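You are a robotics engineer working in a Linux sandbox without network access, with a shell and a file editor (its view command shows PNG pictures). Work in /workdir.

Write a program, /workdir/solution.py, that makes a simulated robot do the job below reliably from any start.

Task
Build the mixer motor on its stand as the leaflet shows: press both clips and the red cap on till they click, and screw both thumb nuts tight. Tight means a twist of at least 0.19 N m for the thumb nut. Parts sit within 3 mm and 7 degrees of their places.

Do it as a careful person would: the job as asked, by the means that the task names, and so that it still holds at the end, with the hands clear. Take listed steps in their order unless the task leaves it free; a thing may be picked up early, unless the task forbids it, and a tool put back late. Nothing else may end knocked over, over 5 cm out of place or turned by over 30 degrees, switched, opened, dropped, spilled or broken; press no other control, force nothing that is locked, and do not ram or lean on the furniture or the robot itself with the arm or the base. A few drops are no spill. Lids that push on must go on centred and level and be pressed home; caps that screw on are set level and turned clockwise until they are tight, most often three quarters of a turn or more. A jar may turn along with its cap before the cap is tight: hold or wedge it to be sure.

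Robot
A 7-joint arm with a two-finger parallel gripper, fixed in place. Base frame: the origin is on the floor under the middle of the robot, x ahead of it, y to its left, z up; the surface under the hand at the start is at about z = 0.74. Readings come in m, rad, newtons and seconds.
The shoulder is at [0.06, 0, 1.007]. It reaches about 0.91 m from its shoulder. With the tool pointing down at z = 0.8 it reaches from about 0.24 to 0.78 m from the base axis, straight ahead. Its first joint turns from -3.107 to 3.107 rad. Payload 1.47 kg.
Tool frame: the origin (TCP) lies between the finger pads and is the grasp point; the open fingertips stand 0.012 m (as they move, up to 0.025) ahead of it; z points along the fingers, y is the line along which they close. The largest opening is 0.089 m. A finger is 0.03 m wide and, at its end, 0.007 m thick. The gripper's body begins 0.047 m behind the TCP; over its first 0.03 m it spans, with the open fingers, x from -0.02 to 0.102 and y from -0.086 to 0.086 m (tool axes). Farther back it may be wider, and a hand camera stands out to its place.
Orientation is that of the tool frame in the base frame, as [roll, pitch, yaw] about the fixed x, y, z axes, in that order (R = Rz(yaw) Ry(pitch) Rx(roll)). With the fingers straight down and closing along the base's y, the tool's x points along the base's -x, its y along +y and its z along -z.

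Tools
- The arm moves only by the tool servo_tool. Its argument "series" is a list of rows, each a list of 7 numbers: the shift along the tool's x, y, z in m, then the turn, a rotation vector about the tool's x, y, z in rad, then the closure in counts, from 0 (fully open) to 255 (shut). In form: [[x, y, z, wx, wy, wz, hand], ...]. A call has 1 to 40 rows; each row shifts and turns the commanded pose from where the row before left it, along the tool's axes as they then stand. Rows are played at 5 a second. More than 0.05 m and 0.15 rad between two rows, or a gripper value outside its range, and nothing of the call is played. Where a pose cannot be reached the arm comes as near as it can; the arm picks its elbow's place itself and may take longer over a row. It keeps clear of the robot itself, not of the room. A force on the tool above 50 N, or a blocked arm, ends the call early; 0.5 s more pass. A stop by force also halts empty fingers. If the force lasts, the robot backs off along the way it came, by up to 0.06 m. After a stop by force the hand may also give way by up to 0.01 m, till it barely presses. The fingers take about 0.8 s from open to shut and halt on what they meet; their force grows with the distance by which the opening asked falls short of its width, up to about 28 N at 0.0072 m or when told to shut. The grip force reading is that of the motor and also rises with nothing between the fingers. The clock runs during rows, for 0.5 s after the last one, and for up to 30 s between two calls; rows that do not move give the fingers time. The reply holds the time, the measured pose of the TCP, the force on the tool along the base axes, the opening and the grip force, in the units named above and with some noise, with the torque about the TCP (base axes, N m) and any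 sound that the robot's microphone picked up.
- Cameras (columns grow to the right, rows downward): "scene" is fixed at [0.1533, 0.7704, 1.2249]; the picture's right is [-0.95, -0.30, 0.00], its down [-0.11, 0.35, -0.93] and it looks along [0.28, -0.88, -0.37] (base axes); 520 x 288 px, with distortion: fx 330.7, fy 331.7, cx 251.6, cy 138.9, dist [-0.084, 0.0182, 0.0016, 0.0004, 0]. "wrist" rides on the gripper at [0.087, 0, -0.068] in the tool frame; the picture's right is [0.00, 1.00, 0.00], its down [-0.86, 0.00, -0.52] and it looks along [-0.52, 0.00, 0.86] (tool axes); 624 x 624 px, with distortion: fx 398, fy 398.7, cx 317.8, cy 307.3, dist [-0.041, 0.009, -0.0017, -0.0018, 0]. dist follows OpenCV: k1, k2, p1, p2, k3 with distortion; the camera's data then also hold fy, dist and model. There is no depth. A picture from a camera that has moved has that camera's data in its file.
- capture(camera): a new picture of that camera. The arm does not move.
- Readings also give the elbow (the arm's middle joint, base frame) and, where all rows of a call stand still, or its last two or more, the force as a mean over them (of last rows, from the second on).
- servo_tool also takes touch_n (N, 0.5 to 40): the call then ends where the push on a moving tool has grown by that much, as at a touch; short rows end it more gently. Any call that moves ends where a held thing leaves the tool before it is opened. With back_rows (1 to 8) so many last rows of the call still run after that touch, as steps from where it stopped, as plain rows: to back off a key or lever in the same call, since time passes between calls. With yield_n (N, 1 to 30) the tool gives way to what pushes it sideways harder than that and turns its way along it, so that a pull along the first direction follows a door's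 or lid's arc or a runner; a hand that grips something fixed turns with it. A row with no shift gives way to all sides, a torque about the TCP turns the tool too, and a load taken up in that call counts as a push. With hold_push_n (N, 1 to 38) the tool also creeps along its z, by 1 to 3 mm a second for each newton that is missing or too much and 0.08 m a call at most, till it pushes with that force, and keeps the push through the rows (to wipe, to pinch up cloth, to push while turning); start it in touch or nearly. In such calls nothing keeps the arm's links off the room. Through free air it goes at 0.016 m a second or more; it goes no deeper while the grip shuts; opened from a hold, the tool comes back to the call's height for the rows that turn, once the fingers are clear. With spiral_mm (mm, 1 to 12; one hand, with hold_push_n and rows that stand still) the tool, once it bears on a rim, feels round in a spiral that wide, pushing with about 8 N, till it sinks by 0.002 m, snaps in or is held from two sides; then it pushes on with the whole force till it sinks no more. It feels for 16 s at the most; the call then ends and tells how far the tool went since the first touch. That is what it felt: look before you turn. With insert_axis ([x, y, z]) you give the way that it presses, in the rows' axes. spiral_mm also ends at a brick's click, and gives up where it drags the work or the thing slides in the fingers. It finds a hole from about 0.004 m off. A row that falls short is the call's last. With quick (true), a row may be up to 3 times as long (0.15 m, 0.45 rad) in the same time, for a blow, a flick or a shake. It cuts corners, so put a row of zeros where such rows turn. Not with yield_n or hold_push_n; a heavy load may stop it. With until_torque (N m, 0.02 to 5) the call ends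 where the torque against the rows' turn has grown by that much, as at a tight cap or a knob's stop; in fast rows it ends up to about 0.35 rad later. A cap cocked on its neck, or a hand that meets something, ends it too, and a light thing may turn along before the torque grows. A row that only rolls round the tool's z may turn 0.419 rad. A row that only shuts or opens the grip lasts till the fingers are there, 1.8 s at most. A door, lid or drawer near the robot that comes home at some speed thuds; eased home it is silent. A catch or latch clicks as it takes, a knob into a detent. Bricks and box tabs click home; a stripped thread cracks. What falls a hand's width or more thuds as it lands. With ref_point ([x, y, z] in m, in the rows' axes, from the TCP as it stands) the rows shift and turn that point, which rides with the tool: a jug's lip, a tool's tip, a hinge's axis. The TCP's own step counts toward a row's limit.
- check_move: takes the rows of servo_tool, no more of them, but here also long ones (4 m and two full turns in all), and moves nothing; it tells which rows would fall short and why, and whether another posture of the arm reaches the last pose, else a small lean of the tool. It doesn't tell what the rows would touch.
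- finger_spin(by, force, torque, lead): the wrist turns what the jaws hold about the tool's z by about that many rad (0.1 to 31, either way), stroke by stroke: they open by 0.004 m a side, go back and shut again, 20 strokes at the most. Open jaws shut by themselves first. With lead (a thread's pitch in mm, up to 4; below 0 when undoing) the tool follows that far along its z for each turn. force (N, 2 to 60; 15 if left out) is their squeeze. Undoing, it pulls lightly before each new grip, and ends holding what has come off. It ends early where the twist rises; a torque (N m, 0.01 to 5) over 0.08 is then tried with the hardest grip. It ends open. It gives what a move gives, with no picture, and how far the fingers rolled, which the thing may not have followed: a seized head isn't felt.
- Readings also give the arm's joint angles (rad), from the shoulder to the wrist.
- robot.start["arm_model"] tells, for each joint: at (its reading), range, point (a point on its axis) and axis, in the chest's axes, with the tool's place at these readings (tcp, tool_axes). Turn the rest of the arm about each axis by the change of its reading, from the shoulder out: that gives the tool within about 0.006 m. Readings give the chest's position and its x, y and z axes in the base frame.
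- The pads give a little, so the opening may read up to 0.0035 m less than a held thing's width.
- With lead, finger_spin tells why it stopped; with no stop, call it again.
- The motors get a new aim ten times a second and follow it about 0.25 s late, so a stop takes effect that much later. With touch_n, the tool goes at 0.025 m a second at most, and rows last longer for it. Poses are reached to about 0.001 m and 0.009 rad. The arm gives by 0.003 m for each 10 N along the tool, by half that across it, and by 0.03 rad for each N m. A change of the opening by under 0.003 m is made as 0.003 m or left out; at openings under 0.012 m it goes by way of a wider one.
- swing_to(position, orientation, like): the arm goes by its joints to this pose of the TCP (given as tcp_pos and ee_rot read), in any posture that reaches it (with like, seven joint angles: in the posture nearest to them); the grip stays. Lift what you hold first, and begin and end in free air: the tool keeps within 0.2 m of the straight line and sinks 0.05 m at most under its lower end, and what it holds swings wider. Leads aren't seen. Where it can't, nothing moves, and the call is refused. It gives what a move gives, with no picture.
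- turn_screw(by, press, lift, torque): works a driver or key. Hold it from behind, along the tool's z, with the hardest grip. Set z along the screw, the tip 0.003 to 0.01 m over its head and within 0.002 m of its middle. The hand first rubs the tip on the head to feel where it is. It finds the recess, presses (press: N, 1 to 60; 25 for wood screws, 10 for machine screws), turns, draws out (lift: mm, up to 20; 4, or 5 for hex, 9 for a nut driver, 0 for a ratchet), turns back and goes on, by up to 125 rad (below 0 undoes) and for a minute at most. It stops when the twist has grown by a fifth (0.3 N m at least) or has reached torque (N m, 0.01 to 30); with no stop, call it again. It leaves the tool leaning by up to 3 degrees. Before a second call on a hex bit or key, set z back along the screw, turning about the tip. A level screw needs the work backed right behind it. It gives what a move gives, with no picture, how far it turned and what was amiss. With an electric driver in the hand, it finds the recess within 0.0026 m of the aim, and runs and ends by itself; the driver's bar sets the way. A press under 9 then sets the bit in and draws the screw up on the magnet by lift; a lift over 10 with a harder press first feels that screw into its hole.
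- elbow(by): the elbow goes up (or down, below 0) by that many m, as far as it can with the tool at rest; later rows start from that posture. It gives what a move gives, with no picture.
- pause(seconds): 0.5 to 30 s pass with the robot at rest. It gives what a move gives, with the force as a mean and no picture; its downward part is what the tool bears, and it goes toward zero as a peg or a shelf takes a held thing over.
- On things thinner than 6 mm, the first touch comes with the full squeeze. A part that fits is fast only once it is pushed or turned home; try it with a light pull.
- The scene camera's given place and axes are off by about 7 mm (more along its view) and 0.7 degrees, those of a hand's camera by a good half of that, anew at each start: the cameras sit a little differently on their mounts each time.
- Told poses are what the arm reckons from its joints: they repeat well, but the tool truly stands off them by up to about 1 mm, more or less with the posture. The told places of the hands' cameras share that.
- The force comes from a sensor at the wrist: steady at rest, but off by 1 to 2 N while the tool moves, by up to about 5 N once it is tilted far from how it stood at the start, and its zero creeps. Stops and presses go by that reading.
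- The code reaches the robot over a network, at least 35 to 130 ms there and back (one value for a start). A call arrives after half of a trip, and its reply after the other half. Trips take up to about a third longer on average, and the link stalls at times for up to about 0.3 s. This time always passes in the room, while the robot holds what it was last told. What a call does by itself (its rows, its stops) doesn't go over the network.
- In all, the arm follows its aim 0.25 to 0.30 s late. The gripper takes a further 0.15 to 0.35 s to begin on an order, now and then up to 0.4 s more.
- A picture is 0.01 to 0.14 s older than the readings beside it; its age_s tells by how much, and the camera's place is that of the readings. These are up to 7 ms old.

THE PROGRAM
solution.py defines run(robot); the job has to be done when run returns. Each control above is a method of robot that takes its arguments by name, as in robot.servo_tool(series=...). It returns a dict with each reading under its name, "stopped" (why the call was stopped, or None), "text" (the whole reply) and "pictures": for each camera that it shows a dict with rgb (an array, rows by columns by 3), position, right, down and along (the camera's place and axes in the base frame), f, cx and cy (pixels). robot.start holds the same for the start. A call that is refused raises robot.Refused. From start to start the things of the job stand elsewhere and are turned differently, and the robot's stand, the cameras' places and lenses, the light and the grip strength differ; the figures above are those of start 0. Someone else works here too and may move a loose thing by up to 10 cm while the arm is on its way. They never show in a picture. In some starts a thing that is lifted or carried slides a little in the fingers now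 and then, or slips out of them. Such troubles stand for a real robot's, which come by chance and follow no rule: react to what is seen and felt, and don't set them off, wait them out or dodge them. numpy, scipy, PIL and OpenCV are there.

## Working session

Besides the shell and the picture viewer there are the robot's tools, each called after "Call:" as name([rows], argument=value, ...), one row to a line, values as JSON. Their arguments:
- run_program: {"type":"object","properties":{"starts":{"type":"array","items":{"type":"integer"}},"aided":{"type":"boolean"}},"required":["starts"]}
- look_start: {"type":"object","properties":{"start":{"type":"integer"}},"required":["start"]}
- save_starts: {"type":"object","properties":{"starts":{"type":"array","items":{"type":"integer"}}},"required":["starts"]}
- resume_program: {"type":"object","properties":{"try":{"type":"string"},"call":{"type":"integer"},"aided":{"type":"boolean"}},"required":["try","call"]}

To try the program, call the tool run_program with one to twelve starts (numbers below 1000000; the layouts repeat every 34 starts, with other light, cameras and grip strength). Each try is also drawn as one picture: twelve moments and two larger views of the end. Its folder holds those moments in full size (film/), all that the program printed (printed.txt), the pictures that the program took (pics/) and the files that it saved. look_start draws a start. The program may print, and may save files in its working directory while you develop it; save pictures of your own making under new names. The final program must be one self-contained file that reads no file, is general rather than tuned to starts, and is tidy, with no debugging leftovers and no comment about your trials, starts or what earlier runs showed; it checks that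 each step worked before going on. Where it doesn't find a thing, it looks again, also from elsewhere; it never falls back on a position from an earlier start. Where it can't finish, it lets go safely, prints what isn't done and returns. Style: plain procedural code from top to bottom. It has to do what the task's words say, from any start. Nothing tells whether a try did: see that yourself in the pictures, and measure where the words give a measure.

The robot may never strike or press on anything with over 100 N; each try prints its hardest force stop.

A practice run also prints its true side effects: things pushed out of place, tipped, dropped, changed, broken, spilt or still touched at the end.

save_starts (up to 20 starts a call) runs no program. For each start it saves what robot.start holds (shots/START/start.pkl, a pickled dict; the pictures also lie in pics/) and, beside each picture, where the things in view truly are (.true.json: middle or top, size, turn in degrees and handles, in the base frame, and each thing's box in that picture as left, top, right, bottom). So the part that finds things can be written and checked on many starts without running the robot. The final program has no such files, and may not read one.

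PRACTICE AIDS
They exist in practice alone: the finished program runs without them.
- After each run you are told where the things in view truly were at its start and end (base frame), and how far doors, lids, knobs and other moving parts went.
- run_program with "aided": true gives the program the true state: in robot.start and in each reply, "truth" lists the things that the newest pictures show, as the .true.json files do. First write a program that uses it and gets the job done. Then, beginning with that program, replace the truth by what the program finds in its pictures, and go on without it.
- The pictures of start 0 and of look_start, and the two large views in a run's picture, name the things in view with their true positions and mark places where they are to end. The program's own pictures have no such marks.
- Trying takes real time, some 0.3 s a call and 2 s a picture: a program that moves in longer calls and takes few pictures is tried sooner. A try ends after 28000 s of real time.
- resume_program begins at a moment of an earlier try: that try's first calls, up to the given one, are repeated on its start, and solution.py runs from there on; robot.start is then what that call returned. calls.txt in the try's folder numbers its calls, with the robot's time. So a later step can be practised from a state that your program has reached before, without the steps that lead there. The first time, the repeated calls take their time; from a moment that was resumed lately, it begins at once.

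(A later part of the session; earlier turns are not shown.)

```bash
cd /workdir && cat src/10_geometry.py src/20_models.py
```

```text
"""Builds the mixer motor on its stand. Lengths are in millimetres, angles in degrees."""
import functools
import itertools
import re
from types import SimpleNamespace as Record

import cv2
import numpy as np
from scipy.optimize import least_squares
from scipy.spatial.transform import Rotation

# ---------------------------------------------------------------- poses and solids

X, Y, Z = np.eye(3)
DOWN = np.diag([-1.0, 1.0, -1.0])


def unit(v):
    return v / np.maximum(np.linalg.norm(v, axis=-1, keepdims=True), 1e-12)


def rot(axis, degrees):
    return cv2.Rodrigues(unit(np.asarray(axis, float)) * np.radians(degrees))[0]


def rotvec(R):
    return Rotation.from_matrix(R).as_rotvec()


def angle_of(R):
    return np.degrees(np.arccos(np.clip((np.trace(R[:3, :3]) - 1) / 2, -1, 1)))


def between(a, b):
    return np.degrees(np.arccos(np.clip(unit(a) @ unit(b), -1, 1)))


def turn_onto(a, b):
    """The shortest rotation that takes direction a to direction b."""
    axis = np.cross(a, b)
    if np.linalg.norm(axis) < 1e-9:
        axis = np.cross(a, X if abs(a[0]) < 0.9 else Y)
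    return rot(axis, between(a, b))


def frame(p=(0, 0, 0), R=None):
    T = np.eye(4)
    T[:3, 3] = p
    if R is not None:
        T[:3, :3] = R
    return T


def inverse(T):
    return frame(-T[:3, :3].T @ T[:3, 3], T[:3, :3].T)


def apply(T, points):
    return np.asarray(points, float) @ T[:3, :3].T + T[:3, 3]


def shifted(T, by):
    return frame(T[:3, 3] + by, T[:3, :3])


def heading(v):
    return np.degrees(np.arctan2(v[1], v[0]))


def box(x0, x1, y0, y1, z0, z1):
    return "box", (min(x0, x1), max(x0, x1), min(y0, y1), max(y0, y1), z0, z1)


def tube(outer, inner, z0, z1, x=0.0, y=0.0):
    return "tube", (x, y, outer, inner, z0, z1)


def distance_to(solids, P):
    """Signed distance of points from a union of solids."""
    best = np.full(P.shape[:-1], np.inf)
    x, y, z = P[..., 0], P[..., 1], P[..., 2]
    for kind, (a, b, c, d, z0, z1) in solids:
        dz = np.maximum(z0 - z, z - z1)
        if kind == "box":
            dx, dy = np.maximum(a - x, x - b), np.maximum(c - y, y - d)
        else:
            r = np.hypot(x - a, y - b)
            dx = dy = np.maximum(r - c, d - r) if d else r - c
        far = np.maximum(dx, 0) ** 2 + np.maximum(dz, 0) ** 2
        if kind == "box":
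            far = far + np.maximum(dy, 0) ** 2
        best = np.minimum(best, np.sqrt(far) + np.minimum(np.maximum(np.maximum(dx, dy), dz), 0))
    return best


def hidden(solids, P, eye, skin=0.12):
    """Tells for each point whether a solid stands between it and the eye."""
    D = eye - P
    D = np.where(np.abs(D) < 1e-9, 1e-9, D)
    cut = np.zeros(len(P), bool)

    def slab(axis, low, high):
        s, t = (low + skin - P[:, axis]) / D[:, axis], (high - skin - P[:, axis]) / D[:, axis]
        return np.minimum(s, t), np.maximum(s, t)

    def disc(x, y, radius):
        px, py = P[:, 0] - x, P[:, 1] - y
        square = D[:, 0] ** 2 + D[:, 1] ** 2
        middle = -(px * D[:, 0] + py * D[:, 1]) / square
        half = np.sqrt(np.maximum(middle ** 2 - (px ** 2 + py ** 2 - radius ** 2) / square, 0))
        return middle - half, middle + half

    for kind, (a, b, c, d, z0, z1) in solids:
        spans = [slab(2, z0, z1)] + ([slab(0, a, b), slab(1, c, d)] if kind == "box" else [disc(a, b, c - skin)])
        enter = np.maximum(np.max([s[0] for s in spans], 0), 0)
        leave = np.minimum(np.min([s[1] for s in spans], 0), 1)
        meets = enter < leave
        if kind == "tube" and d:
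            bore = disc(a, b, d + skin)
            meets &= (enter < bore[0]) | (leave > bore[1])
        cut |= meets
    return cut


def sharp_edges(solids, step):
    """Points on the edges of a union of solids, with the edges' directions."""
    points, ways = [], []
    for kind, (a, b, c, d, z0, z1) in solids:
        if kind == "box":
            limits = np.array([[a, b], [c, d], [z0, z1]])
            for axis, i, j in itertools.product(range(3), range(2), range(2)):
                n = max(int((limits[axis, 1] - limits[axis, 0]) / step), 1)
                P = np.zeros((n, 3))
                P[:, axis] = np.interp((np.arange(n) + 0.5) / n, [0, 1], limits[axis])
                P[:, axis - 1], P[:, axis - 2] = limits[axis - 1, i], limits[axis - 2, j]
                points.append(P)
                ways.append(np.tile(np.eye(3)[axis], (n, 1)))
        else:
            for radius, z in itertools.product((c, d) if d else (c,), (z0, z1)):
                t = np.linspace(0, 2 * np.pi, 4 * max(int(1.57 * radius / step), 3), endpoint=False)
                points.append(np.c_[a + radius * np.cos(t), b + radius * np.sin(t), z + 0 * t])
                ways.append(np.c_[-np.sin(t), np.cos(t), 0 * t])
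    P, W = np.vstack(points), np.vstack(ways)
    u = np.where(np.abs(W[:, 2:]) > 0.5, X, Z)
    v = np.cross(W, u)
    filled = sum(distance_to(solids, P + 0.15 * (i * u + j * v)) < 0 for i in (-1, 1) for j in (-1, 1))
    keep = filled % 2 == 1
    return P[keep], W[keep]


def flanks(solids, eye, step):
    """Points on the lines along which round solids turn away from the eye."""
    points = [np.zeros((0, 3))]
    for kind, (x, y, radius, _, z0, z1) in solids:
        away = np.hypot(eye[0] - x, eye[1] - y)
        if kind == "tube" and away > 1.05 * radius and z1 - z0 >= step:
            n = int((z1 - z0) / step)
            z = z0 + (np.arange(n) + 0.5) / n * (z1 - z0)
            for side in (-1, 1):
                t = np.arctan2(eye[1] - y, eye[0] - x) + side * np.arccos(radius / away)
                points.append(np.c_[x + radius * np.cos(t) + 0 * z, y + radius * np.sin(t) + 0 * z, z])
    return np.vstack(points)


def skin_points(solids, step):
    """Points spread over the surface of a union of solids."""
    points = []
    for kind, (a, b, c, d, z0, z1) in solids:
        def spread(low, high):
            return np.linspace(low, high, int((high - low) / step) + 2)
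        if kind == "box":
            points.append(np.stack(np.meshgrid(spread(a, b), spread(c, d), spread(z0, z1)), -1).reshape(-1, 3))
        else:
            for radius in spread(d, c):
                t, z = np.meshgrid(np.linspace(0, 2 * np.pi, int(6.3 * radius / step) + 6)[1:], spread(z0, z1))
                points.append(np.c_[a + radius * np.cos(t.ravel()), b + radius * np.sin(t.ravel()), z.ravel()])
    P = np.vstack(points)
    return P[distance_to(solids, P) > -0.2]


def shape(solids, step, soft=()):
    """A model for fitting. Soft solids take up room, but have no clear edges."""
    points, ways = sharp_edges(solids, step)
    return Record(solids=solids + list(soft), edged=solids, step=step, points=points, ways=ways)


# ---------------------------------------------------------------- shapes of the fixtures, the hand and the parts
# Bench axes: the origin is on the mat under the stand's middle, x runs through the studs, y toward the leaflet.

MAT_HEIGHT = 740.0
STUD, STUD_TOP = 38.0, 148.0
TIGHT, TIGHT_ENOUGH, THREAD = 0.3, 0.22, 8.0
SIDES = (-1, 1)

STAND = shape(
    [box(-65, 65, -45, 45, 0, 6), tube(32, 14, 6, 22), tube(14, 5.4, 6, 16)]
    + [s for k in SIDES for s in (box(k * 29, k * 46, -8, 8, 6, 22), tube(2.9, 0, 22, STUD_TOP, k * STUD))]
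    + [tube(4.3, 0, 6, 10, i * 56, j * 36) for i in SIDES for j in SIDES], 2.5)
LABEL = box(-35, 35, -45, -31, 0, 6.3)
BOARD = shape([box(-130, 130, -110, 110, 0, 9), tube(17, 5.3, 9, 27, 85, 62),
               tube(2.5, 0, 9, 18, -95.3, 70), tube(2.5, 0, 9, 18, -35.3, 70)], 4)
LEAFLET = [box(-210, 210, 0, 300, -200, 0)]
LEAFLET_FOOT = Record(solids=[], edged=[], step=5, ways=np.array(([X] * 50 + [Y] * 60) * 2), points=np.array(
    [p for margin in (0, 7.5) for p in [(x, margin, 0) for x in range(-196, 200, 8)]
     + [(k * (210 - margin), y, 0) for k in SIDES for y in range(10, 250, 8)]], float))
BOARD_NEAR = frame((-245, -35, 0))
LEAFLET_NEAR = frame((20, 92.4, 6.3), rot(X, 60))
MAT_LOW, MAT_HIGH = np.array([-440.0, -205.0]), np.array([440.0, 292.0])

BODY = [box(-21, 27, -50, 50, -75, -47), box(-31, 31, -51, 51, -115, -75), box(-38, 38, -48, 48, -152, -115),
        box(-56, -28, -18, 18, -124, -78), box(68, 107, -15, 15, -100, -63), box(30, 75, -7, 7, -130, -88),
        tube(39, 0, -200, -150), box(-11, 11, -57, -35, -181, -158)]


def tip_ahead(opening):
    """How far the fingertips stand ahead of the TCP; they swing on 55 mm links."""
    return np.sqrt(55 ** 2 - (opening / 2 - 9) ** 2) - 29.9


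def fingers(opening):
    y, z = opening / 2, tip_ahead(opening)
    return [s for k in SIDES for s in (box(-15, 15, k * y, k * (y + 6.5), z - 19, z),
                                       box(-15.5, 15.5, k * y, k * (y + 11.5), z - 42, z - 19))]


def linkage(opening):
    y, z = opening / 2, tip_ahead(opening)
    swing = np.arcsin((y - 9) / 55) + 0.515
    corner_y, corner_z = 36 + 54.4 * np.sin(swing), 54.4 * np.cos(swing) - 91
    return [s for k in SIDES for s in (box(-16, 16, k * y, k * (y + 22), z - 53, z - 39),
                                       box(-16, 16, k * (y + 5), k * (y + 34), z - 70, z - 49),
                                       box(-8, 8, k * 35, k * corner_y, corner_z - 20, corner_z + 14))]


def ears(z0, z1):
    return [s for k in SIDES for s in (tube(7, 3.3, z0, z1, k * STUD), box(k * 28.5, k * 32, -4, 4, z0, z1))]


def grip(centre, across, width, reach, cost=0.0, up=Z, rough=False):
    """A place to pinch: its middle, the line of closing (None: any line across the part's axis) and the width.

    reach gives the half sizes of the faces that the pads may touch, across and along the direction up.
    In a rough grip the part may turn as the fingers shut.
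    """
    return Record(centre=np.array(centre, float), across=across, width=width, reach=reach, cost=cost, up=up, rough=rough)


def ring_grips(height, half, rim):
    """Across a ring, over its two ends at the radius rim, and across its ears."""
    return ([grip((0, 0, height / 2), rot(Z, a) @ Y, 59, (0, half), abs(a) / 20) for a in (0, -20, 20, -38, 38, -54, 54)]
            + [grip((0, k * rim, height / 2), Z, height, (3, 1), 6, Y) for k in SIDES]
            + [grip((k * STUD, 0, height / 2), rot(Z, a) @ Y, 14, (0, half), 4) for k in SIDES for a in (0, -30, 30, -54, 54)])


def kind_of(name, count, solids, colours, spot, rests, grips, round_=False, flips=(), soft=(), poised=(), anchor=None):
    """colours: all that the part shows; spot: a telling colour, its radius and its heights over the ground;
    rests: the part's directions that may point up as it lies; poised: such from which it tips the right way when let go;
    flips: half turns that leave it the same; anchor: where on its axis the telling colour is."""
    model = shape(solids, 1.0 if count > 1 else 1.8, soft)
    top = max(size[5] for _, size in model.solids)
    middle = frame((0, 0, top / 2))
    skin = skin_points(model.solids, 2)
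    radius = np.linalg.norm(skin - middle[:3, 3], axis=1).max()
    return Record(name=name, count=count, model=model, top=top, skin=skin, radius=radius, middle=middle[:3, 3],
                  anchor=Z * (anchor or top / 2), colours=colours.split(), spot=spot, grips=grips, round=round_, turns={},
                  rests=[unit(np.array(up, float)) for up in rests], poised=[unit(np.array(up, float)) for up in poised],
                  same=[np.eye(4)] + [middle @ frame(R=rot(axis, 180)) @ inverse(middle) for axis in flips])


RING_RESTS = [Z, (0.59, 0.81, 0), (0.31, 0.95, 0), Y]
CAP = kind_of("red cap", 1, [tube(20, 17.6, 0, 11), tube(20, 0, 11, 13)], "red", ("red", 19, (10,)), [Z, -Z, X],
              [grip((0, 0, 6.5), None, 40, (0, 6))], True)
PLATE = kind_of(
    "brush plate", 1,
    [tube(29.4, 12.4, 0, 4)] + ears(0, 4) + [s for k in SIDES for s in (
        tube(7.5, 5.9, 4, 10.5, k * 21.5), box(-8, 8, k * 27, k * 32.4, 0, 4), box(-5.2, 5.2, k * 30.3, k * 31.5, 4, 11.5),
        box(-6.3, -5.2, k * 12.7, k * 31.5, 4, 11.5), box(5.2, 6.3, k * 12.7, k * 31.5, 4, 11.5))],
    "brown copper brass", ("brown", 28, (4,)), [Z, -Z],
    [grip((0, 0, 7.8), Y, 64.8, (6, 3.7))] + [grip((0, k * 22, 7.8), X, 12.6, (9, 3.7), 2) for k in SIDES]
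    + [grip((k * 21.5, 0, 7.2), rot(Z, a) @ Y, 15, (0, 3.2), 2) for k in SIDES for a in (0, -30, 30)],
    flips=[Z], poised=[(1, 0, 0.27)])
BAFFLE = kind_of("air baffle", 1, [tube(29.5, 26.7, 0, 30)] + ears(0, 30), "dark", ("dark", 32, (20,)), RING_RESTS,
                 ring_grips(30, 15, 26), flips=[Z, X, Y])
STATOR = kind_of("stator", 1, [tube(29.4, 19, 9, 45)] + ears(9, 45), "copper dark light", ("dark light copper", 30, (40,)),
                 RING_RESTS, ring_grips(54, 18, 19)[:9], flips=[Z, X, Y],
                 soft=[tube(4, 0, 0, 54, *(rot(Z, a) @ Y * 22 * k)[:2]) for k in SIDES for a in (-45, -22, 0, 22, 45)])
ARMATURE = kind_of(
    "armature", 1,
    [tube(5, 0, 0, 14.5), tube(6.4, 0, 14.5, 22), tube(24.6, 0, 22, 28.5), tube(17.4, 0, 42, 80),
     tube(11, 0, 97, 120.3), tube(6.3, 0, 120.3, 128), tube(5, 0, 128, 139.6)],
    "copper brown dark light", ("copper", 14, (100, 70, 18)), [Z, (1, 0, -0.13)],
    [grip((0, 0, 108.5), None, 22, (0, 11)), grip((0, 0, 61), None, 35, (0, 18), 2)], True,
    soft=[tube(14, 0, 28.5, 42), tube(15.5, 0, 80, 89), tube(10, 0, 89, 97)], anchor=100)
COLLAR = kind_of("collar", 1, [tube(29.6, 26, 0, 18)] + ears(0, 18), "light", ("light", 32, (14,)), RING_RESTS,
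                 ring_grips(18, 9, 26), flips=[Z, X, Y])
BRIDGE = kind_of(
    "bridge", 1,
    [tube(17, 14, 22, 33), tube(14, 7, 22, 27.5)]
    + [s for k in SIDES for s in (tube(7, 3.3, 0, 27, k * STUD), box(k * 15, k * 33.5, -5.9, 5.9, 22, 27))],
    "light", ("light", 18, (28, 8)), [Z, -Z, (0, 1, 0.45)],
    [grip((0, 0, 27.5), rot(Z, a) @ Y, 34, (0, 5.5), abs(a) / 20) for a in (0, -22, 22, -33, 33, -45, 45)]
    + [grip((k * STUD, 0, 13.5), rot(Z, a) @ Y, 14, (0, 13), 5) for k in SIDES for a in (0, -30, 30, -60, 60)]
    + [grip((0, 0, 30.5), X, 34, (0, 2.5), 5)] + [grip((k * STUD, 0, 9), X, 14, (0, 9), 5) for k in SIDES],
    flips=[Z], poised=[(0, 1, 0.15)], anchor=25)
NUT = kind_of("thumb nut", 2, [tube(12.7, 3.2, 17, 28), tube(6, 3.2, 0, 17)], "brass light", ("brass", 12, (22, 8)),
              [Z, -Z, X, (1, 0, 0.39)], [grip((0, 0, 22.5), None, 25.4, (0, 5.5)), grip((0, 0, 8), None, 12, (0, 8), 1)], True)
BEARING = kind_of("bearing", 2, [tube(13, 11.1, 0, 8), tube(11.1, 7.1, 0.3, 7.7), tube(7.1, 5.1, 0, 8)],
                  "blue light dark", ("blue", 11, (8,)), [Z, X], [grip((0, 0, 4), None, 26, (0, 4))], True, [X])
CLIP = kind_of("clip", 2, [box(-8.8, 8.8, -6.5, 6.5, 11.3, 13)] + [box(k * 7.1, k * 8.8, -6.5, 6.5, 0, 11.3) for k in SIDES],
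               "blue", ("blue", 9, (9,)), [Z, -Z, X, Y],
               [grip((0, 0, 6.5), X, 17.6, (6.5, 6.5))] + [grip((k * 8, 0, 6.5), Y, 13, (0.8, 6.5), 1) for k in SIDES], flips=[Z])
CHOKE = kind_of("choke", 2, [tube(5.3, 0, 2, 16), tube(4.9, 0, 0, 18)], "copper brown dark light", ("copper brown dark light", 6.5, (10,)), [Z, X],
                [grip((0, 0, 9), None, 10.6, (0, 9)), grip((0, 0, 9), Z, 18, (3, 3), 3, Y)], True, [X])
BRUSH = kind_of("brush", 2, [box(-3.95, 3.95, -8.4, 8.4, 0, 16)], "dark", ("dark", 8, (10,)), [Z, Y, X],
                [grip((0, 0, 8), X, 8, (8.4, 8)), grip((0, 0, 8), Y, 16.8, (4, 8), 1), grip((0, 0, 8), Z, 16, (4, 8), 3, Y)], flips=[Z, X, Y])
BRUSH_ON_END = frame(BRUSH.middle, rot(X, 90)) @ frame(-BRUSH.middle)
KINDS = [CAP, PLATE, ARMATURE, BAFFLE, STATOR, COLLAR, BRIDGE, NUT, BEARING, CLIP, BRUSH, CHOKE]


def seat_for(kind, x, y, z, fall, host=None):
    """Where a part belongs, how far above that it may be let go, and the kind of part that takes it (None: the stand)."""
    return Record(kind=kind, pose=frame((x, y, z)), fall=fall, host=host)


SEATS = ([seat_for(BEARING, 0, 0, 16, 32), seat_for(ARMATURE, 0, 0, 7, 1, BEARING), seat_for(BAFFLE, 0, 0, 22, 48),
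          seat_for(STATOR, 0, 0, 43, 16), seat_for(COLLAR, 0, 0, 88, 4), seat_for(PLATE, 0, 0, 106, 3)]
         + [seat_for(CHOKE, k * 21.5, 0, 110, 2, PLATE) for k in SIDES]
         + [seat_for(BRUSH, 0, k * 20.6, 110, 2, PLATE) for k in SIDES]
         + [seat_for(CLIP, 0, k * 22, 116, 2, PLATE) for k in SIDES]
         + [seat_for(BRIDGE, 0, 0, 110, 3), seat_for(BEARING, 0, 0, 137.5, 4, BRIDGE), seat_for(CAP, 0, 0, 138.5, 2, BRIDGE)]
         + [seat_for(NUT, k * STUD, 0, 137.5, 1) for k in SIDES])


def middle_of(kind, T):
    return apply(T, kind.middle)


def difference(kind, A, B):
    """The distance and the angle between two poses of a part, not counting turns that leave it the same."""
    turns = [(inverse(A) @ B @ S)[:3, :3] for S in kind.same]
    angle = min(between(Z, R[:, 2]) if kind.round else angle_of(R) for R in turns)
    return np.linalg.norm(middle_of(kind, A) - middle_of(kind, B)), angle
```

```bash
cd /workdir && cat src/70_handle.py src/80_main.py
```

```text
# ---------------------------------------------------------------- taking a part

def focused(job, views, kind, T, without):
    return [aimed(job, view, middle_of(kind, T), 1.3 * kind.radius + 8, without) for view in views]


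def on_motor(kind, T):
    middle = middle_of(kind, T)
    return np.linalg.norm(middle[:2]) < 48 and middle[2] > 17


def refit(job, part, views):
    """The score and the pose of a loose part near the pose in which it was last seen."""
    kind, T = part.kind, part.pose
    shown = focused(job, views, kind, T, [part])
    if on_motor(kind, T):
        return fit(kind.model, T, shown, (2, 2, 2, 8, 8, 8), pivot=kind.middle)[::-1]
    return settled(job, kind, sweep(kind.model, [T], shown, 4, 0.5, 1.5)[0][1], shown)


def weigh_brush(job, part, views):
    """A brush is only a little longer than high: adds up what the views tell of the way it lies."""
    other = part.pose @ BRUSH_ON_END
    for view in focused(job, views, BRUSH, part.pose, [part]):
        so, otherwise = (fit(BRUSH.model, T, [view], (1, 1, 1, 0, 0, 3), (4, 3, 2, 2), pivot=BRUSH.middle)[1] for T in (part.pose, other))
        part.sure += so - otherwise
    say(job, "weigh", part.sure)  #dev
    if part.sure < 0:
        part.pose, part.sure = other, -part.sure


def carried(kind, old, new):
    """The least motion that takes a part from the one pose to the other."""
    if kind.round:
        new = min((new @ S for S in kind.same), key=lambda T: between(old[:3, 2], T[:3, 2]))
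        return frame(new[:3, 3], turn_onto(old[:3, 2], new[:3, 2]) @ old[:3, :3]) @ inverse(old)
    return min((new @ S @ inverse(old) for S in kind.same), key=angle_of)


def side_views(job, hover):
    """A picture from beside and behind a pose, with the hand turned the same way."""
    return look_from(job, (hover @ frame(offset) for offset in
                           [(-45, 30, -45), (-45, -30, -45), (0, 45, -50), (0, -45, -50), (0, 45, -90), (0, -45, -90)]))


def lose(job, part, why):
    """Forgets where a part is, so that it is looked for there first."""
    job.lost_at.append(middle_of(part.kind, part.pose))
    part.pose, part.doubts = None, part.doubts + 1
    give_up(why)


def approach(job, part, move):
    """Brings the open hand over a part and looks closely. Gives the pose for the grip, or None if the part lies otherwise."""
    kind, start = part.kind, move.start.pose
    set_fingers(job, move.grip.width + 2 * move.gap)
    tips = apply(move.pick, hand_points(round(move.grip.width))[0])[:, 2].min()
    hover = shifted(move.pick, np.clip(apply(start, kind.skin)[:, 2].max() + 14 - tips, 25, 70) * Z)
    views = side_views(job, hover)
    for last in (False, True):
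        if last:
            travel(job, carried(kind, start, part.pose) @ hover)
            views.append(look(job))
        if views:
            score, T = refit(job, part, views)
            say(job, "refit", score, np.array(difference(kind, start, T)), middle_of(kind, T), tilt_of(kind, T), job.robot.miss(kind, T))  #dev
            if score < LIKELY - 0.04 * min(part.doubts, 3) or last and refit(job, part, views[-1:])[0] < 0.25:
                lose(job, part, f"the {kind.name} is no longer where it was")
            part.pose = T
            if last and kind is BRUSH:
                weigh_brush(job, part, views)
            distance, angle = difference(kind, start, part.pose)
            if distance > 7 or angle > 9:
                return None
    pick = carried(kind, start, part.pose) @ move.pick
    if distance < 2.5 and angle < 4 or hand_room(site(job, part, part.pose), pick, move.grip.width, move.gap, np.zeros(3))[0] > -1.5:
        return pick


def lower(job, goal, force=3.0, **options):
    """Sinks to a pose, but stops at a touch. Gives how far above the pose the tool ends."""
    glide(job, goal, touch_n=force, **options)
    return job.tool[2, 3] - goal[2, 3]


def depth_of(kind, where, T):
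    """How far a part at T has to rise to be clear of all that stands round it."""
    return max(-height_over(where.bare(5), apply(T, kind.skin)), 0)


def take(job, part, move, pick):
    """Grips a part and lifts it."""
    kind, width = part.kind, move.grip.width
    above = shifted(pick, (job.aim[2, 3] - pick[2, 3]) * Z)
    move_to(job, above)
    if lower(job, pick) > 2.5 and lower(job, pick) > 2.5:
        say(job, "blocked", job.tool[:3, 3] - pick[:3, 3], np.array(job.reply["contact_force"]))  #dev
        move_to(job, above)
        lose(job, part, f"something is in the way of the fingers at the {kind.name}")
    set_fingers(job, 0)
    say(job, "grip", job.opening, width, job.reply["grasp_force"], np.array(job.reply["contact_force"]), job.tool[:3, 3] - pick[:3, 3])  #dev
    if not (4 if move.grip.rough else width - 3) < job.opening < width + 1.5:
        set_fingers(job, max(width, job.opening) + 2 * move.gap)
        move_to(job, above)
        lose(job, part, f"the {kind.name} was not gripped as planned")
    job.held, job.width, job.taken_at, job.grip = part, job.opening, pick, move.grip
    job.in_hand = shifted(inverse(move.pick) @ move.start.pose, (inverse(job.tool) @ pick)[:3, 3] * (1, 0, 1))
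    move_to(job, shifted(job.aim, max(40, on_motor(kind, part.pose) * depth_of(kind, move.start, part.pose) + 10) * Z), stride=14)


def check_hold(job, view, suspect):
    """Finds how the part sits in the fingers now: as it was taken, rolled on the pads, or slid and swung between them."""
    part, kind, axes = job.held, job.held.kind, view.tool[:3, :3]
    shown = focused(job, [view], kind, view.tool @ job.in_hand, [part])
    pivot = apply(inverse(job.in_hand), (0, 0, 18))

    def best_of(starts, slack):
        return max((fit(kind.model, S, shown, slack, (5, 4, 3, 2, 2, 2), axes, pivot) for S in starts), key=lambda pair: pair[1])

    T, match = best_of([view.tool @ job.in_hand], (1.2, 0.3, 0.8, 0.3, 0.6, 0.5))
    still, rolled, slid = match, (0, 0), (0, 0)  #dev
    if not kind.round and not job.grip.reach[0]:
        starts = [T @ frame(job.grip.centre, rot(Z, angle)) @ frame(-job.grip.centre) for angle in np.arange(-15, 15.1, 1.0)]
        rolled = best_of([S for _, S in sweep(kind.model, starts, shown, 0, 1)[:2]], (0.7, 0.3, 0.5, 0.3, 0.6, 0.7))
        T, match = rolled if rolled[1] > match + 0.015 else (T, match)
    if suspect or match < 0.42:
        about, down = frame(apply(T, pivot), axes), unit(axes[:, 1] * axes[2, 1] - Z)
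        starts = [shifted(about @ frame(R=rot(Y, angle)) @ inverse(about) @ T, 4 * down) for angle in (0, -3, 3, -6, 6, -10, 10, -15, 15, -21, 21)]
        slid = best_of([T] + [S for _, S in sweep(kind.model, starts, shown, 6, 0.5, 1.0, [down])[:3]], (1.5, 0.3, 1.5, 0.5, 4, 0.7))
        T, match = slid if slid[1] > match + 0.1 else (T, match)
    change = inverse(view.tool) @ T @ inverse(job.in_hand)  #dev
    say(job, "hold", float(still), float(max(rolled[1], slid[1])), apply(inverse(view.tool), middle_of(kind, T)) - middle_of(kind, job.in_hand), np.degrees(rotvec(change[:3, :3]))[1:], job.robot.miss(kind, T))  #dev
    job.in_hand = inverse(view.tool) @ T
    if match < 0.22:
        give_up(f"the {kind.name} does not sit in the fingers as it should")


# ---------------------------------------------------------------- setting a part down or into the motor

SHORT = 3.4


def host_error(job, seat, views):
    """How the thing that takes a part stands off the pose it was thought to have."""
    host = next((p for p in job.parts if p.fitted and p.kind is seat.host), None)
    if host:
        model, T, shown = host.kind.model, host.pose, focused(job, views, host.kind, host.pose, [host])
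    else:
        model, T, shown = STAND, np.eye(4), [aimed(job, view, 70 * Z, 110, [STAND]) for view in views]
    found, match = fit(model, T, shown, (1, 1, 0.7, 0, 0, 1 if seat.host is PLATE else 0), (4, 3, 2, 2))
    say(job, "host", match, found[:3, 3] - T[:3, 3], np.degrees(rotvec((found @ inverse(T))[:3, :3]))[2])  #dev
    return found @ inverse(T) if match > 0.25 else np.eye(4)


def placing_pose(job, move):
    """The tool's pose that has the held part at the goal, and how far above that the hand has to stop."""
    kind = job.held.kind
    exact, options = carried(kind, job.aim @ job.in_hand, move.end) @ job.aim, []
    for turn in (0, 4, -4, 8, -8, 15, -15) if kind.round else (0,):
        T = move.end @ frame(R=rot(Z, turn)) @ inverse(move.end) @ exact
        options.append((T, max(-hand_room(move.goal, T, move.grip.width, 3, np.zeros(3))[0], 0), abs(turn) / 10))
    T, lift, _ = min(options, key=lambda option: option[1] + option[2])
    if lift > move.goal.fall + 2.5 or posture(job, shifted(T, lift * Z), job.joints) is None:
        say(job, "lift", lift)  #dev
        give_up(f"there is no room for the hand to set the {kind.name} down")
    return T, lift


def feel_in(job, place):
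    """Lets a part that bears on a rim feel for its way in. Gives how far above its place the tool ends."""
    note(job, job.robot.servo_tool(series=[[0.0] * 6 + [job.closure]] * 3, hold_push_n=6, spiral_mm=3,
                                   insert_axis=(job.aim[:3, :3].T @ -Z).tolist()))
    say(job, "spiral", job.tool[:3, 3] - place[:3, 3], np.array(job.reply["contact_force"]))  #dev
    job.aim = job.tool
    return job.tool[2, 3] - place[2, 3]


def insert(job, place, seat, may_feel):
    """Lowers the held part till it rests, or the hand has to stop. Tells whether it got to its place."""
    bottom = place[2, 3] - 2
    short = lower(job, shifted(place, -2 * Z)) - 2
    say(job, "set", short, bool(job.reply["stopped"]), (job.tool[:3, 3] - place[:3, 3])[:2], (job.tool @ job.in_hand)[:3, 3])  #dev
    if not seat:
        return short < SHORT + 2
    if short > SHORT - 1 or seat.kind is NUT:
        lower(job, shifted(job.aim, (bottom - job.aim[2, 3]) * Z), 7, yield_n=1.5)
        job.aim, short = job.tool, job.tool[2, 3] - place[2, 3]
        say(job, "yield", short, bool(job.reply["stopped"]), (job.tool[:3, 3] - place[:3, 3])[:2], np.array(job.reply["contact_force"]))  #dev
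    if short > SHORT and may_feel:
        short = feel_in(job, place)
        if seat.host is None and np.linalg.norm((job.tool[:3, 3] - place[:3, 3])[:2]) > 3:
            return False
        if short > SHORT:
            short = lower(job, shifted(job.aim, (bottom - job.aim[2, 3]) * Z)) - 2
    return short < SHORT or job.clicked


def bring(job, move):
    """Carries the held part to the goal of a move and lowers it there. Gives the way back up."""
    kind, goal = job.held.kind, move.goal
    proud = THREAD if goal.seat and kind is NUT else 0
    entry = max(depth_of(kind, goal, move.end), move.lift) + 12
    hover = shifted(move.place, (entry - move.lift) * Z)
    views = side_views(job, hover) if goal.seat else []
    for attempt in range(3):
        travel(job, hover)
        if not move.grip.rough:
            views = views[:1] + [look(job)]
            check_hold(job, views[-1], attempt > 0)
        error = host_error(job, goal.seat, views) if goal.seat else np.eye(4)
        place, lift = placing_pose(job, move)
        lift = max(lift, proud)
        place = error @ shifted(place, lift * Z)
        hover = shifted(place, (entry - lift) * Z)
        move_to(job, hover)
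        if insert(job, place, goal.seat, attempt > 0):
            return (entry - lift + 25) * Z
        move_to(job, shifted(job.aim, (hover[2, 3] - job.aim[2, 3]) * Z), stride=10)
        if not goal.seat:
            job.lost_at.append(move.end[:3, 3])
            break
    give_up(f"the {kind.name} does not go to its place")


def press_home(job, most):
    """Pushes down in small steps till a click is heard or the push has grown to the given force."""
    start, rest = job.aim, job.reply["contact_force"][2]
    for depth in np.arange(2, 28, 0.8):
        if job.clicked or job.reply["contact_force"][2] - rest > most or not glide(job, shifted(start, -depth * Z)):
            break
    say(job, "press", job.clicked, depth, np.array(job.reply["contact_force"]), job.tool[:3, 3] - start[:3, 3])  #dev
    glide(job, start)
    return job.clicked


def over_motor(job, part, point, turns, opening):
    """Brings the hand, pointing down, 30 mm over the pose that has its fingertips at a point. Gives that pose, or None."""
    ground = obstacles(job, [part])
    points = np.vstack(hand_points(round(opening)))
    for yaw, aside in sorted(turns, key=lambda turn: angle_of(job.aim[:3, :3].T @ rot(Z, turn[0]) @ DOWN)):
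        T = frame(point + aside + tip_ahead(opening) * Z, rot(Z, yaw) @ DOWN)
        joints = posture(job, T)
        if joints is not None and arm_room(job, ground, joints) > 0 and height_over(ground(3), apply(T, points)) > -2:
            set_fingers(job, opening)
            travel(job, shifted(T, 30 * Z))
            return T


def press_with_tips(job, part, force):
    """Pushes a part down with the shut fingers. Tells whether it clicked."""
    top = apply(part.pose, part.kind.top * Z)
    outward = np.sign(top[1]) * Y * 8 * (part.kind is CLIP)
    T = over_motor(job, part, top, [(0, 0), (180, 0), (90, outward), (270, outward)], 0)
    if T is None:
        return False
    clicked = lower(job, shifted(T, -5 * Z)) < 12 and press_home(job, force)
    move_to(job, shifted(job.aim, 45 * Z), stride=20)
    return clicked


def screw_down(job, seat):
    """Turns the nut between the fingers till it is tight. Gives the twist that it took."""
    for _ in range(5):
        reply = note(job, job.robot.finger_spin(by=31, torque=TIGHT, lead=1.0))
        job.aim, job.closure = job.tool, counts_for(job.opening)
        say(job, "spin", reply.get("fingers rolled"), job.tool[:3, 3], reply["stopped"])  #dev
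        if reply["stopped"] or job.tool[2, 3] - tip_ahead(job.opening) < seat.pose[2, 3] + 15:
            break
    slips_at = re.search(r"([0-9.]+) N m", str(reply["stopped"]))
    return TIGHT if "torque asked for" in str(reply["stopped"]) else float(slips_at[1]) if slips_at else 0.0


def tighten(job, part, seat):
    """Takes hold of a nut that is on its stud and screws it down. Tells whether it is tight."""
    T = over_motor(job, part, np.r_[seat.pose[:2, 3], part.pose[2, 3] + 20.5], [(yaw, 0) for yaw in range(0, 360, 30)], 38)
    if T is None:
        return False
    tight = lower(job, T) < 2.5 and screw_down(job, seat) >= TIGHT_ENOUGH
    move_to(job, shifted(job.aim, 45 * Z), stride=20)
    return tight


def seen_in_seat(job, part, seat):
    """Looks at a part that was let go over its seat. Tells whether it sits there; if not, notes where it is."""
    kind, views = part.kind, [look(job)] + side_views(job, job.aim)
    error = np.eye(4) if kind is ARMATURE else host_error(job, seat, views)
    home = min(alike_poses(kind, seat.pose), key=lambda T: angle_of(inverse(T) @ part.pose))
    shown = focused(job, views, kind, home, [part])
    match = fit(kind.model, error @ home, shown, (0.7, 0.7, 1, 1, 1, 1), (4, 3, 2, 2))[1]
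    T, best = max((fit(kind.model, shifted(error @ home, up * Z), shown, (1.5, 1.5, 3, 8, 8, 3), (5, 4, 3, 2, 2, 2))
                   for up in (0, 3, 6, 10)), key=lambda pair: pair[1])
    distance, angle = difference(kind, inverse(error) @ T, home)
    say(job, "inspect", match, best, (inverse(error) @ T)[:3, 3] - home[:3, 3], angle, "true", job.robot.miss(kind, home))  #dev
    seated = match > 0.3 and (best < match + 0.1 or distance < 4 and angle < 6)
    part.pose = home if seated else T
    if not seated and best < 0.4:
        lose(job, part, f"the {kind.name} is not in its place")
    return seated


def put(job, part, move):
    """Sets the held part down at the goal of a move; in its seat, also makes it fast and checks it."""
    kind, seat, job.clicked = part.kind, move.goal.seat, False
    up = bring(job, move)
    if hasattr(job.robot, "hook"): job.robot.hook(job, part, move)  #dev
    job.held, part.pose = None, move.end
    fast = not seat or kind not in (CLIP, CAP, NUT) or (screw_down(job, seat) >= TIGHT if kind is NUT else press_home(job, 24))
    set_fingers(job, move.grip.width + 6)
    move_to(job, shifted(job.aim, up), stride=20)
    if move.grip.rough or not move.goal.steady:
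        job.lost_at.append(move.end[:3, 3] * (1, 1, 0))
        part.pose = None
    for _ in range(3 if seat else 0):
        seated = seen_in_seat(job, part, seat)
        part.fitted = seated and fast
        distance, angle = difference(kind, part.pose, seat.pose)
        if part.fitted or distance > 4 + THREAD or angle > 20:
            break
        fast = tighten(job, part, seat) if kind is NUT else press_with_tips(job, part, 12 if fast else 36) or fast


# ---------------------------------------------------------------- the job

def rise(job):
    """Lifts the hand straight up, clear of the motor and the loose parts."""
    depth = -height_over(obstacles(job, [job.held])(8), apply(job.aim, load_points(job)))
    glide(job, shifted(job.aim, np.clip(depth + 30, 0, 170) * Z), stride=20)


def recover(job):
    """After a mishap: puts back what is still in the fingers, notes where to look, and lifts the hand clear."""
    part, job.held = job.held, None
    note(job, job.robot.pause(seconds=1))
    job.aim = job.tool
    if part:
        place = job.tool[:3, 3] * (1, 1, 0)
        if job.opening > 2:
            job.held, job.width, place = part, job.opening, middle_of(part.kind, part.pose)
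            rise(job)
            travel(job, shifted(job.taken_at, 45 * Z))
            lower(job, job.taken_at)
            job.held = None
            set_fingers(job, job.opening + 7)
            glide(job, shifted(job.aim, 45 * Z), stride=20)
        job.lost_at.append(place)
        part.pose = None
    rise(job)


def attempt(job, step, *arguments):
    """Runs a step; after a mishap in it, brings the hand back to a safe state."""
    for action in [functools.partial(step, job, *arguments)] + [functools.partial(recover, job)] * 3:
        try:
            return action()
        except (RuntimeError, job.robot.Refused) as why:
            print(f"Trying again: {why}.")


def shift_part(job, part, move):
    say(job, "PLAN", part.kind.name, move.cost, "w", move.grip.width, "lean", round(lean_of(move.pick)), round(lean_of(move.place)), "lift", move.lift, "seat" if move.goal.seat else move.end[:3, 3])  #dev
    pick = approach(job, part, move)
    if pick is not None:
        take(job, part, move, pick)
        put(job, part, move)


def clear_stand(job):
    """Moves one part away that the growing motor would hem in. Tells when there is none left."""
    if job.lost_at:
        search(job, BEARING)
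    for part in loose_parts(job):
        if not part.moves and np.linalg.norm(middle_of(part.kind, part.pose)[:2]) < 170:
            move = part.kind is not ARMATURE and hemmed_in_later(job, part) and next_move(job, part, None)
            if move:
                return shift_part(job, part, move)
            part.moves = 1
    return True


def work_on(job, seat):
    """Takes the next step toward filling a seat."""
    if job.lost_at or missing(job, seat.kind):
        search(job, seat.kind)
    if missing(job, seat.kind):
        job.patience -= 5
        give_up(f"the {seat.kind.name} was not found")
    shift_part(job, *choose_move(job, seat))


def fitted_count(job):
    return sum(part.fitted for part in job.parts)


def build(job):
    any(attempt(job, clear_stand) for _ in range(12))
    for number, seat in enumerate(SEATS):
        if fitted_count(job) == number: job.robot.checkpoint(job, number)  #dev
        job.keep_clear, job.patience = [], 16
        while fitted_count(job) == number and job.patience > 0:
            job.patience -= 1
            attempt(job, work_on, seat)
        if fitted_count(job) == number:
            break


def stand_back(job):
    """Takes the open hand up and away from the work."""
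    if job.held:
        recover(job)
    rise(job)
    set_fingers(job, 90)
    look_at(job, np.array([0, -60, 60.0]), 330, leans=(22, 10, 35))


def run(robot):
    job = begin(robot)
    if any(attempt(job, survey) for _ in range(2)):
        build(job)
    attempt(job, stand_back)
    left = [seat.kind.name for seat in SEATS[fitted_count(job):]]
    print("Not done: " + ", ".join(left) if left else "The motor is built.")
```

```bash
cd /workdir && cat src/45_find.py
```

```text
# ---------------------------------------------------------------- finding the parts in pictures

# Hues as the logarithms of red and of blue over green, counted from the hue of the mat.
HUES = {"ground": [(-0.02, -0.02), (0.01, 0.01), (0.1, -0.08), (0.2, -0.12), (0.29, -0.15), (0.33, -0.24)],
        "light": [(0.12, 0.09), (0.13, 0.02), (0.1, 0.18), (0.2, 0.08)],
        "brown": [(0.32, 0.02), (0.42, -0.04), (0.52, -0.13)],
        "copper": [(0.55, -0.3), (0.7, -0.55), (0.8, -0.8)],
        "brass": [(0.14, -0.3), (0.15, -0.55), (0.35, -0.6), (0.5, -1.0)],
        "red": [(0.75, 0.02), (1.0, -0.05)],
        "blue": [(-0.02, 0.33), (-0.2, 0.3), (-0.25, 0.55)],
        "dark": []}
COLOURS = list(HUES)
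SURE, LIKELY = 0.54, 0.42


def mat_colour(views):
    x, y = np.meshgrid(np.arange(-100, 420, 10), np.arange(-190, 80, 10))
    P = np.c_[x.ravel(), y.ravel(), 0 * x.ravel()]
    return np.median(np.vstack([sample(v.rgb, project(v, P)[unblocked(v, P)]) for v in views]), 0)


def colour_map(job, view):
    """The number of each pixel's colour."""
    if view.colours is None:
        level = np.log((cv2.GaussianBlur(view.rgb.astype(np.float32), (0, 0), 0.9) + 10) / (job.mat + 10).astype(np.float32))
        red, blue = level[..., 0] - level[..., 1], level[..., 2] - level[..., 1]
        line = np.arange(-128, 128) / 100
        table = np.argmin([np.min([np.hypot(line[:, None] - u, line - v) for u, v in hues], 0)
                           for hues in HUES.values() if hues], 0).astype(np.uint8)
        view.colours = table[tuple((hue * 100 + 128.5).clip(0, 255).astype(np.uint8) for hue in (red, blue))]
        grey = view.colours == COLOURS.index("light")
        black = (view.colours == COLOURS.index("ground")) & (level[..., 1] < -0.9) & (red < 0.2)
        view.colours[black | grey & (level[..., 1] < -0.15)] = COLOURS.index("dark")
    return view.colours


def coloured(numbers, names):
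    return np.isin(np.arange(len(COLOURS)), [COLOURS.index(name) for name in names])[numbers]


def hull_of(solid):
    """Points whose hull encloses a solid."""
    kind, (a, b, c, d, z0, z1) = solid
    if kind == "box":
        along = [np.linspace(low, high, int((high - low) / 40) + 2) for low, high in ((a, b), (c, d), (z0, z1))]
        return np.array(list(itertools.product(*along)))
    return np.array([(a + c * np.cos(t), b + c * np.sin(t), z) for t in np.arange(16) * np.pi / 8 for z in (z0, z1)])


def known_things(job, view, without):
    """All that is known to stand in the view, apart from the flat ground, as solids with their poses."""
    stand = [LABEL] + ([] if any(q is STAND for q in without) else STAND.solids[1:])
    return (view.hand + [(stand, np.eye(4)), (BOARD.solids[1:], job.board), (LEAFLET, job.leaflet)]
            + [(p.kind.model.solids, view.tool @ job.in_hand if p is job.held else p.pose)
               for p in job.parts if p.pose is not None and not any(p is q for q in without)])


def aimed(job, view, centre, radius, without=()):
    """A copy of the view whose blockers are the known solids near its line of sight to a ball."""
    eye, near = view.pose[:3, 3], []
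    share = np.linspace(0.1, 1.6, 61)
    along, room = eye + share[:, None] * (centre - eye), radius * share + 0.013 * np.linalg.norm(centre - eye)
    for solids, T in known_things(job, view, without):
        near.append(([s for s in solids if np.any(distance_to([s], apply(inverse(T), along)) < room)], T))
    colour_map(job, view)
    return Record(**{**vars(view), "blockers": [pair for pair in near if pair[0]]})


def best_views(job, views, centre, radius, without=(), most=3):
    """The nearest views that show a ball well."""
    ball = centre + 0.6 * radius * np.vstack([np.eye(3), -np.eye(3)[:2], np.zeros((2, 3))])
    shown = [aimed(job, v, centre, 1.3 * radius + 8, without) for v in views if in_picture(v, project(v, centre), 12)]
    worth = [unblocked(v, ball).mean() ** 2 / np.linalg.norm(v.pose[:3, 3] - centre) * (unblocked(v, ball).mean() > 0.4) for v in shown]
    return [shown[i] for i in np.argsort(worth)[::-1][:most] if worth[i] > 0]


def overlap(kind, T, views):
    """How well the part's outline covers the pixels of its colours there: from 0 to 1."""
    centre, back, both, either, telling = middle_of(kind, T), inverse(T), 0, 20, 0
    u, v = np.meshgrid(*[np.linspace(-1, 1, 35)] * 2)
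    disc = np.dstack([u, v])[np.hypot(u, v) <= 1] * (kind.radius + 3)
    for view in views:
        eye = view.pose[:3, 3]
        P = centre + disc @ turn_onto(Z, centre - eye)[:, :2].T
        P = P[unblocked(view, P)]
        inside = hidden(kind.model.solids, apply(back, P + unit(P - eye) * kind.radius), apply(back, eye))
        ground = eye + (P - eye) * (eye[2] / np.maximum(eye[2] - P[:, 2:], 1))
        plain = np.all((ground[:, :2] > MAT_LOW + 3) & (ground[:, :2] < MAT_HIGH - 3), 1) & unblocked(view, ground)
        at = np.rint(project(view, P)).astype(int)
        numbers = view.colours[at[:, 1], at[:, 0]]
        painted = coloured(numbers, kind.colours) | inside & coloured(numbers, ["dark"] * (kind.colours == ["light"]))
        counted = plain | inside & (kind.colours[0] not in ("dark", "light", "blue"))
        both += np.sum(painted & inside & counted)
        either += np.sum((painted | inside) & counted) + 0.2 * np.sum(inside & ~counted)
        telling += np.sum(coloured(numbers, kind.colours[:1]) & inside)
    return both / either * np.clip(telling / (0.06 * either), 0.25 * (kind is CHOKE), 1)


def likely_spots(job, kind, views, without=()):
    """Places where the views agree on a patch of the part's telling colour, the clearest first."""
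    names, radius, heights = kind.spot
    cell = 2.0 if radius < 15 else 4.0
    x, y = np.meshgrid(*(np.arange(low - 20, high + 20, cell) for low, high in zip(MAT_LOW, MAT_HIGH)))
    level = job.floor[(x - MAP_LOW[0]).astype(int), (y - MAP_LOW[1]).astype(int)]
    line = np.arange(-round(1.7 * radius / cell), round(1.7 * radius / cell) + 1) * cell
    r = np.hypot(line[:, None], line)
    inner, outer = ((part / part.sum()).astype(np.float32) for part in (r <= radius, (r > 1.25 * radius) & (r <= line[-1])))
    paints = []
    for view in views:
        paint = np.dstack([coloured(colour_map(job, view), names.split()), np.ones(view.rgb.shape[:2])]).astype(np.float32)
        for solids, T in known_things(job, view, without):
            for solid in solids if solids is not LEAFLET or kind.top < 100 else ():
                corners = np.maximum(apply(T, hull_of(solid)), (-np.inf, -np.inf, 0))
                corners = corners[(corners - view.pose[:3, 3]) @ view.pose[:3, 2] > 10]
                if len(corners):
                    cv2.fillConvexPoly(paint, cv2.convexHull(np.rint(project(view, corners)).astype(np.int32)), (0, 0))
        paints.append(paint)
    found = []
    for height in heights:
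        places = np.dstack([x, y, np.where(level < 13, level, 0) + height]).astype(np.float32)
        total = np.zeros(x.shape + (2,), np.float32)
        for view, paint in zip(views, paints):
            pixels = project(view, places)
            total += sample(paint, pixels) * in_picture(view, pixels)[..., None]
        within, round_it = cv2.filter2D(total, -1, inner), cv2.filter2D(total, -1, outer)
        glow = within[..., 0] / (within[..., 1] + 0.5) - round_it[..., 0] / (round_it[..., 1] + 0.2)
        glow[(level > places[..., 2]) | (np.abs(x) > MAT_HIGH[0] + 5) | (y < MAT_LOW[1] - 5)] = 0
        peaks = (glow == cv2.dilate(glow, (r <= radius + 4).astype(np.uint8))) & (glow > 0.06)
        found += zip(glow[peaks], places[peaks].astype(float))
    spots = []
    for _, place in sorted(found, key=lambda pair: -pair[0]):
        if all(np.linalg.norm((place - other)[:2]) > radius for other in spots):
            spots.append(place)
    return spots


def laid(job, kind, R, place):
    """The part turned by R, with its anchor over a place, lowered onto the fixtures."""
    T = frame(place - R @ kind.anchor, R)
    return shifted(T, -height_over(job.floor, apply(T, kind.skin)) * Z)


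def lying_turns(kind, tilts):
    """The different ways in which a part may be turned, as it lies flat or is tilted from that."""
    step = np.clip(170 / kind.radius, 4, 15)
    kept, marks = kind.turns.setdefault(tilts, []), np.zeros((0, 3, 3))
    if kept:
        return kept
    for tilt, up in itertools.product(tilts, kind.rests[:1 if any(tilts) and kind.radius > 25 else None]):
        for side, yaw in itertools.product(range(0, 360, 15) if tilt else (0,), np.arange(0, 360, 15 if tilt else step)):
            R = rot(rot(Z, side) @ X, tilt) @ rot(Z, yaw) @ turn_onto(up, Z)
            alike = marks[:, :, 2] @ R[:, 2] if kind.round else (np.einsum("nij,ij->n", marks, R) - 1) / 2
            if not np.any(alike > np.cos(np.radians((1.2 * step + 3 if kind.round else 24) if tilt else 0.9 * step))):
                kept.append(R)
                marks = np.concatenate([marks, [R @ S[:3, :3] for S in kind.same]])
    return kept


def settled(job, kind, T, views):
    """Fits a part near the pose T, lying flat if it nearly does. Gives a score from 0 to 1, and the pose."""
    T, match = fit(kind.model, T, views, (3, 3, 2, 12, 12, 12), (4, 3, 3, 2, 2, 2), pivot=kind.middle)
    results = [(np.sqrt(match * overlap(kind, T, views)) - 0.03, T)]
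    for up, S in itertools.product(kind.rests, kind.same):
        up = S[:3, :3] @ up
        if kind.round:
            up = rot(Z, heading(T[2, :3])) @ np.array([np.hypot(up[0], up[1]), 0, up[2]])
        if between(T[:3, :3] @ up, Z) < 12:
            flat = laid(job, kind, turn_onto(T[:3, :3] @ up, Z) @ T[:3, :3], apply(T, kind.anchor))
            flat, match = fit(kind.model, flat, views, (2, 2, 0.5, 0, 0, 8), (3, 2, 2), pivot=kind.middle)
            hollow_shows = kind is CAP and flat[2, 2] < -0.9
            results.append((np.sqrt(match * overlap(kind, flat, views)) + 0.12 * hollow_shows, flat))
            break
    return max(results, key=lambda pair: pair[0])


def pose_near(job, kind, place, views, turns, radius):
    """The best of the given turns for a part near a place, as (score, pose)."""
    poses = [laid(job, kind, R, place) for R in turns]
    poses = [T for T in poses if apply(T, kind.skin)[:, 2].min() < 23]
    tried = sweep(kind.model, poses, views, radius, 1.0 if radius < 10 else 1.5, 1.2)[:12]
    tried = sorted(tried, key=lambda pair: -pair[0] - overlap(kind, pair[1], views))
    best = []
    for _, T in tried:
        if len(best) < 3 and all(difference(kind, T, other)[1] > 20 for other in best):
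            best.append(T)
    return max([settled(job, kind, T, views) for T in best] + [(0.0, None)], key=lambda pair: pair[0])


def find_fixture(model, near, views, spread):
    """Finds the board or the leaflet round its usual place by its outline."""
    shown = sorted(views, key=lambda view: -len(seen_edges(model, near, view)[0]))[:4]
    poses = [frame(near[:3, 3] + (x, y, 0), rot(Z, yaw) @ near[:3, :3]) for yaw in np.arange(-7.5, 8, 1.5)
             for x in range(-spread, spread + 1, 25) for y in (-25, 0, 25)]
    fits = [fit(model, T, shown, (5, 5, 0.5, 0, 0, 2)) for _, T in sweep(model, poses, shown, 18, 2, 1.5)[:4]]
    return max(fits, key=lambda pair: pair[1])[0]


def best_pose(job, part, place, views, radius):
    """The part's pose near a place: lying flat, or else leaning on something. Gives (score, pose)."""
    kind = part.kind
    shown = best_views(job, views, place, kind.radius, [part])
    if not shown:
        return 0.0, None
    turns, best = lying_turns(kind, (0,)), (0.0, None)
    for some in ([R for R in turns if R[2, 2] > 0.99], [R for R in turns if R[2, 2] <= 0.99]) if kind.radius > 25 else [turns]:
        if best[0] < SURE + 0.05:
            best = max(best, pose_near(job, kind, place, shown, some, radius), key=lambda pair: pair[0])
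    i, j = (place[:2] - MAP_LOW).astype(int)
    reach = int(kind.radius + 4)
    uneven = np.ptp(job.floor[i - reach:i + reach, j - reach:j + reach]) > 2
    if (best[0] > 0.25 or kind is ARMATURE) and best[0] < (0.8 if uneven else SURE):
        best = max(best, pose_near(job, kind, place, shown, lying_turns(kind, (22, 43)), radius), key=lambda pair: pair[0])
    return best


def stands_free(job, part, T):
    """Tells whether a part at T would be neither in nor under another known part."""
    others = [(p.kind, p.pose) for p in job.parts if p.pose is not None and p is not part and p is not job.held]
    mine = apply(T, part.kind.skin[::3])
    return all(np.linalg.norm(middle_of(part.kind, T) - middle_of(kind, other)) > 0.4 * min(kind.radius, part.kind.radius)
               and np.mean(hidden(kind.model.solids, apply(inverse(other), mine), apply(inverse(other), T[:3, 3] + 9999 * Z))) < 0.3
               for kind, other in others)


def find_parts(job, views, least):
    """Looks in the views for all parts whose place is not known. Gives the places that fell short of the least score."""
    doubtful = []
    for kind in KINDS:
        missing = [part for part in job.parts if part.kind is kind and part.pose is None]
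        found = []
        for place in likely_spots(job, kind, views)[:len(missing) + 4] if missing else ():
            found.append(best_pose(job, missing[0], place, views, 0.3 * kind.spot[1] + 5))
            if sum(score > SURE for score, _ in found) >= len(missing):
                break
        if missing: say(job, "find", kind.name, np.array([score for score, _ in found]), [middle_of(kind, T).round().tolist() for s, T in found if s > 0.4])  #dev
        for score, T in sorted(found, key=lambda pair: -pair[0])[:len(missing) + 1]:
            if missing and score > 0.25 and stands_free(job, missing[0], T):
                if score > least:
                    part = missing.pop(0)
                    part.pose, part.sure = T, 0.02
                    if kind is BRUSH and abs(T[2, 1]) > 0.7:
                        part.pose = T @ BRUSH_ON_END
                else:
                    doubtful.append(middle_of(kind, T))
    return doubtful


def forget_moved(job, views):
    """Forgets the place of each loose part that the views should show there, but don't."""
    for part in job.parts:
        if part.pose is not None and not part.fitted and part is not job.held:
            shown = best_views(job, views, middle_of(part.kind, part.pose), part.kind.radius, [part])
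            if shown and settled(job, part.kind, sweep(part.kind.model, [part.pose], shown, 2, 1)[0][1], shown)[0] < 0.3:
                say(job, "forget", part.kind.name)  #dev
                part.pose = None
```

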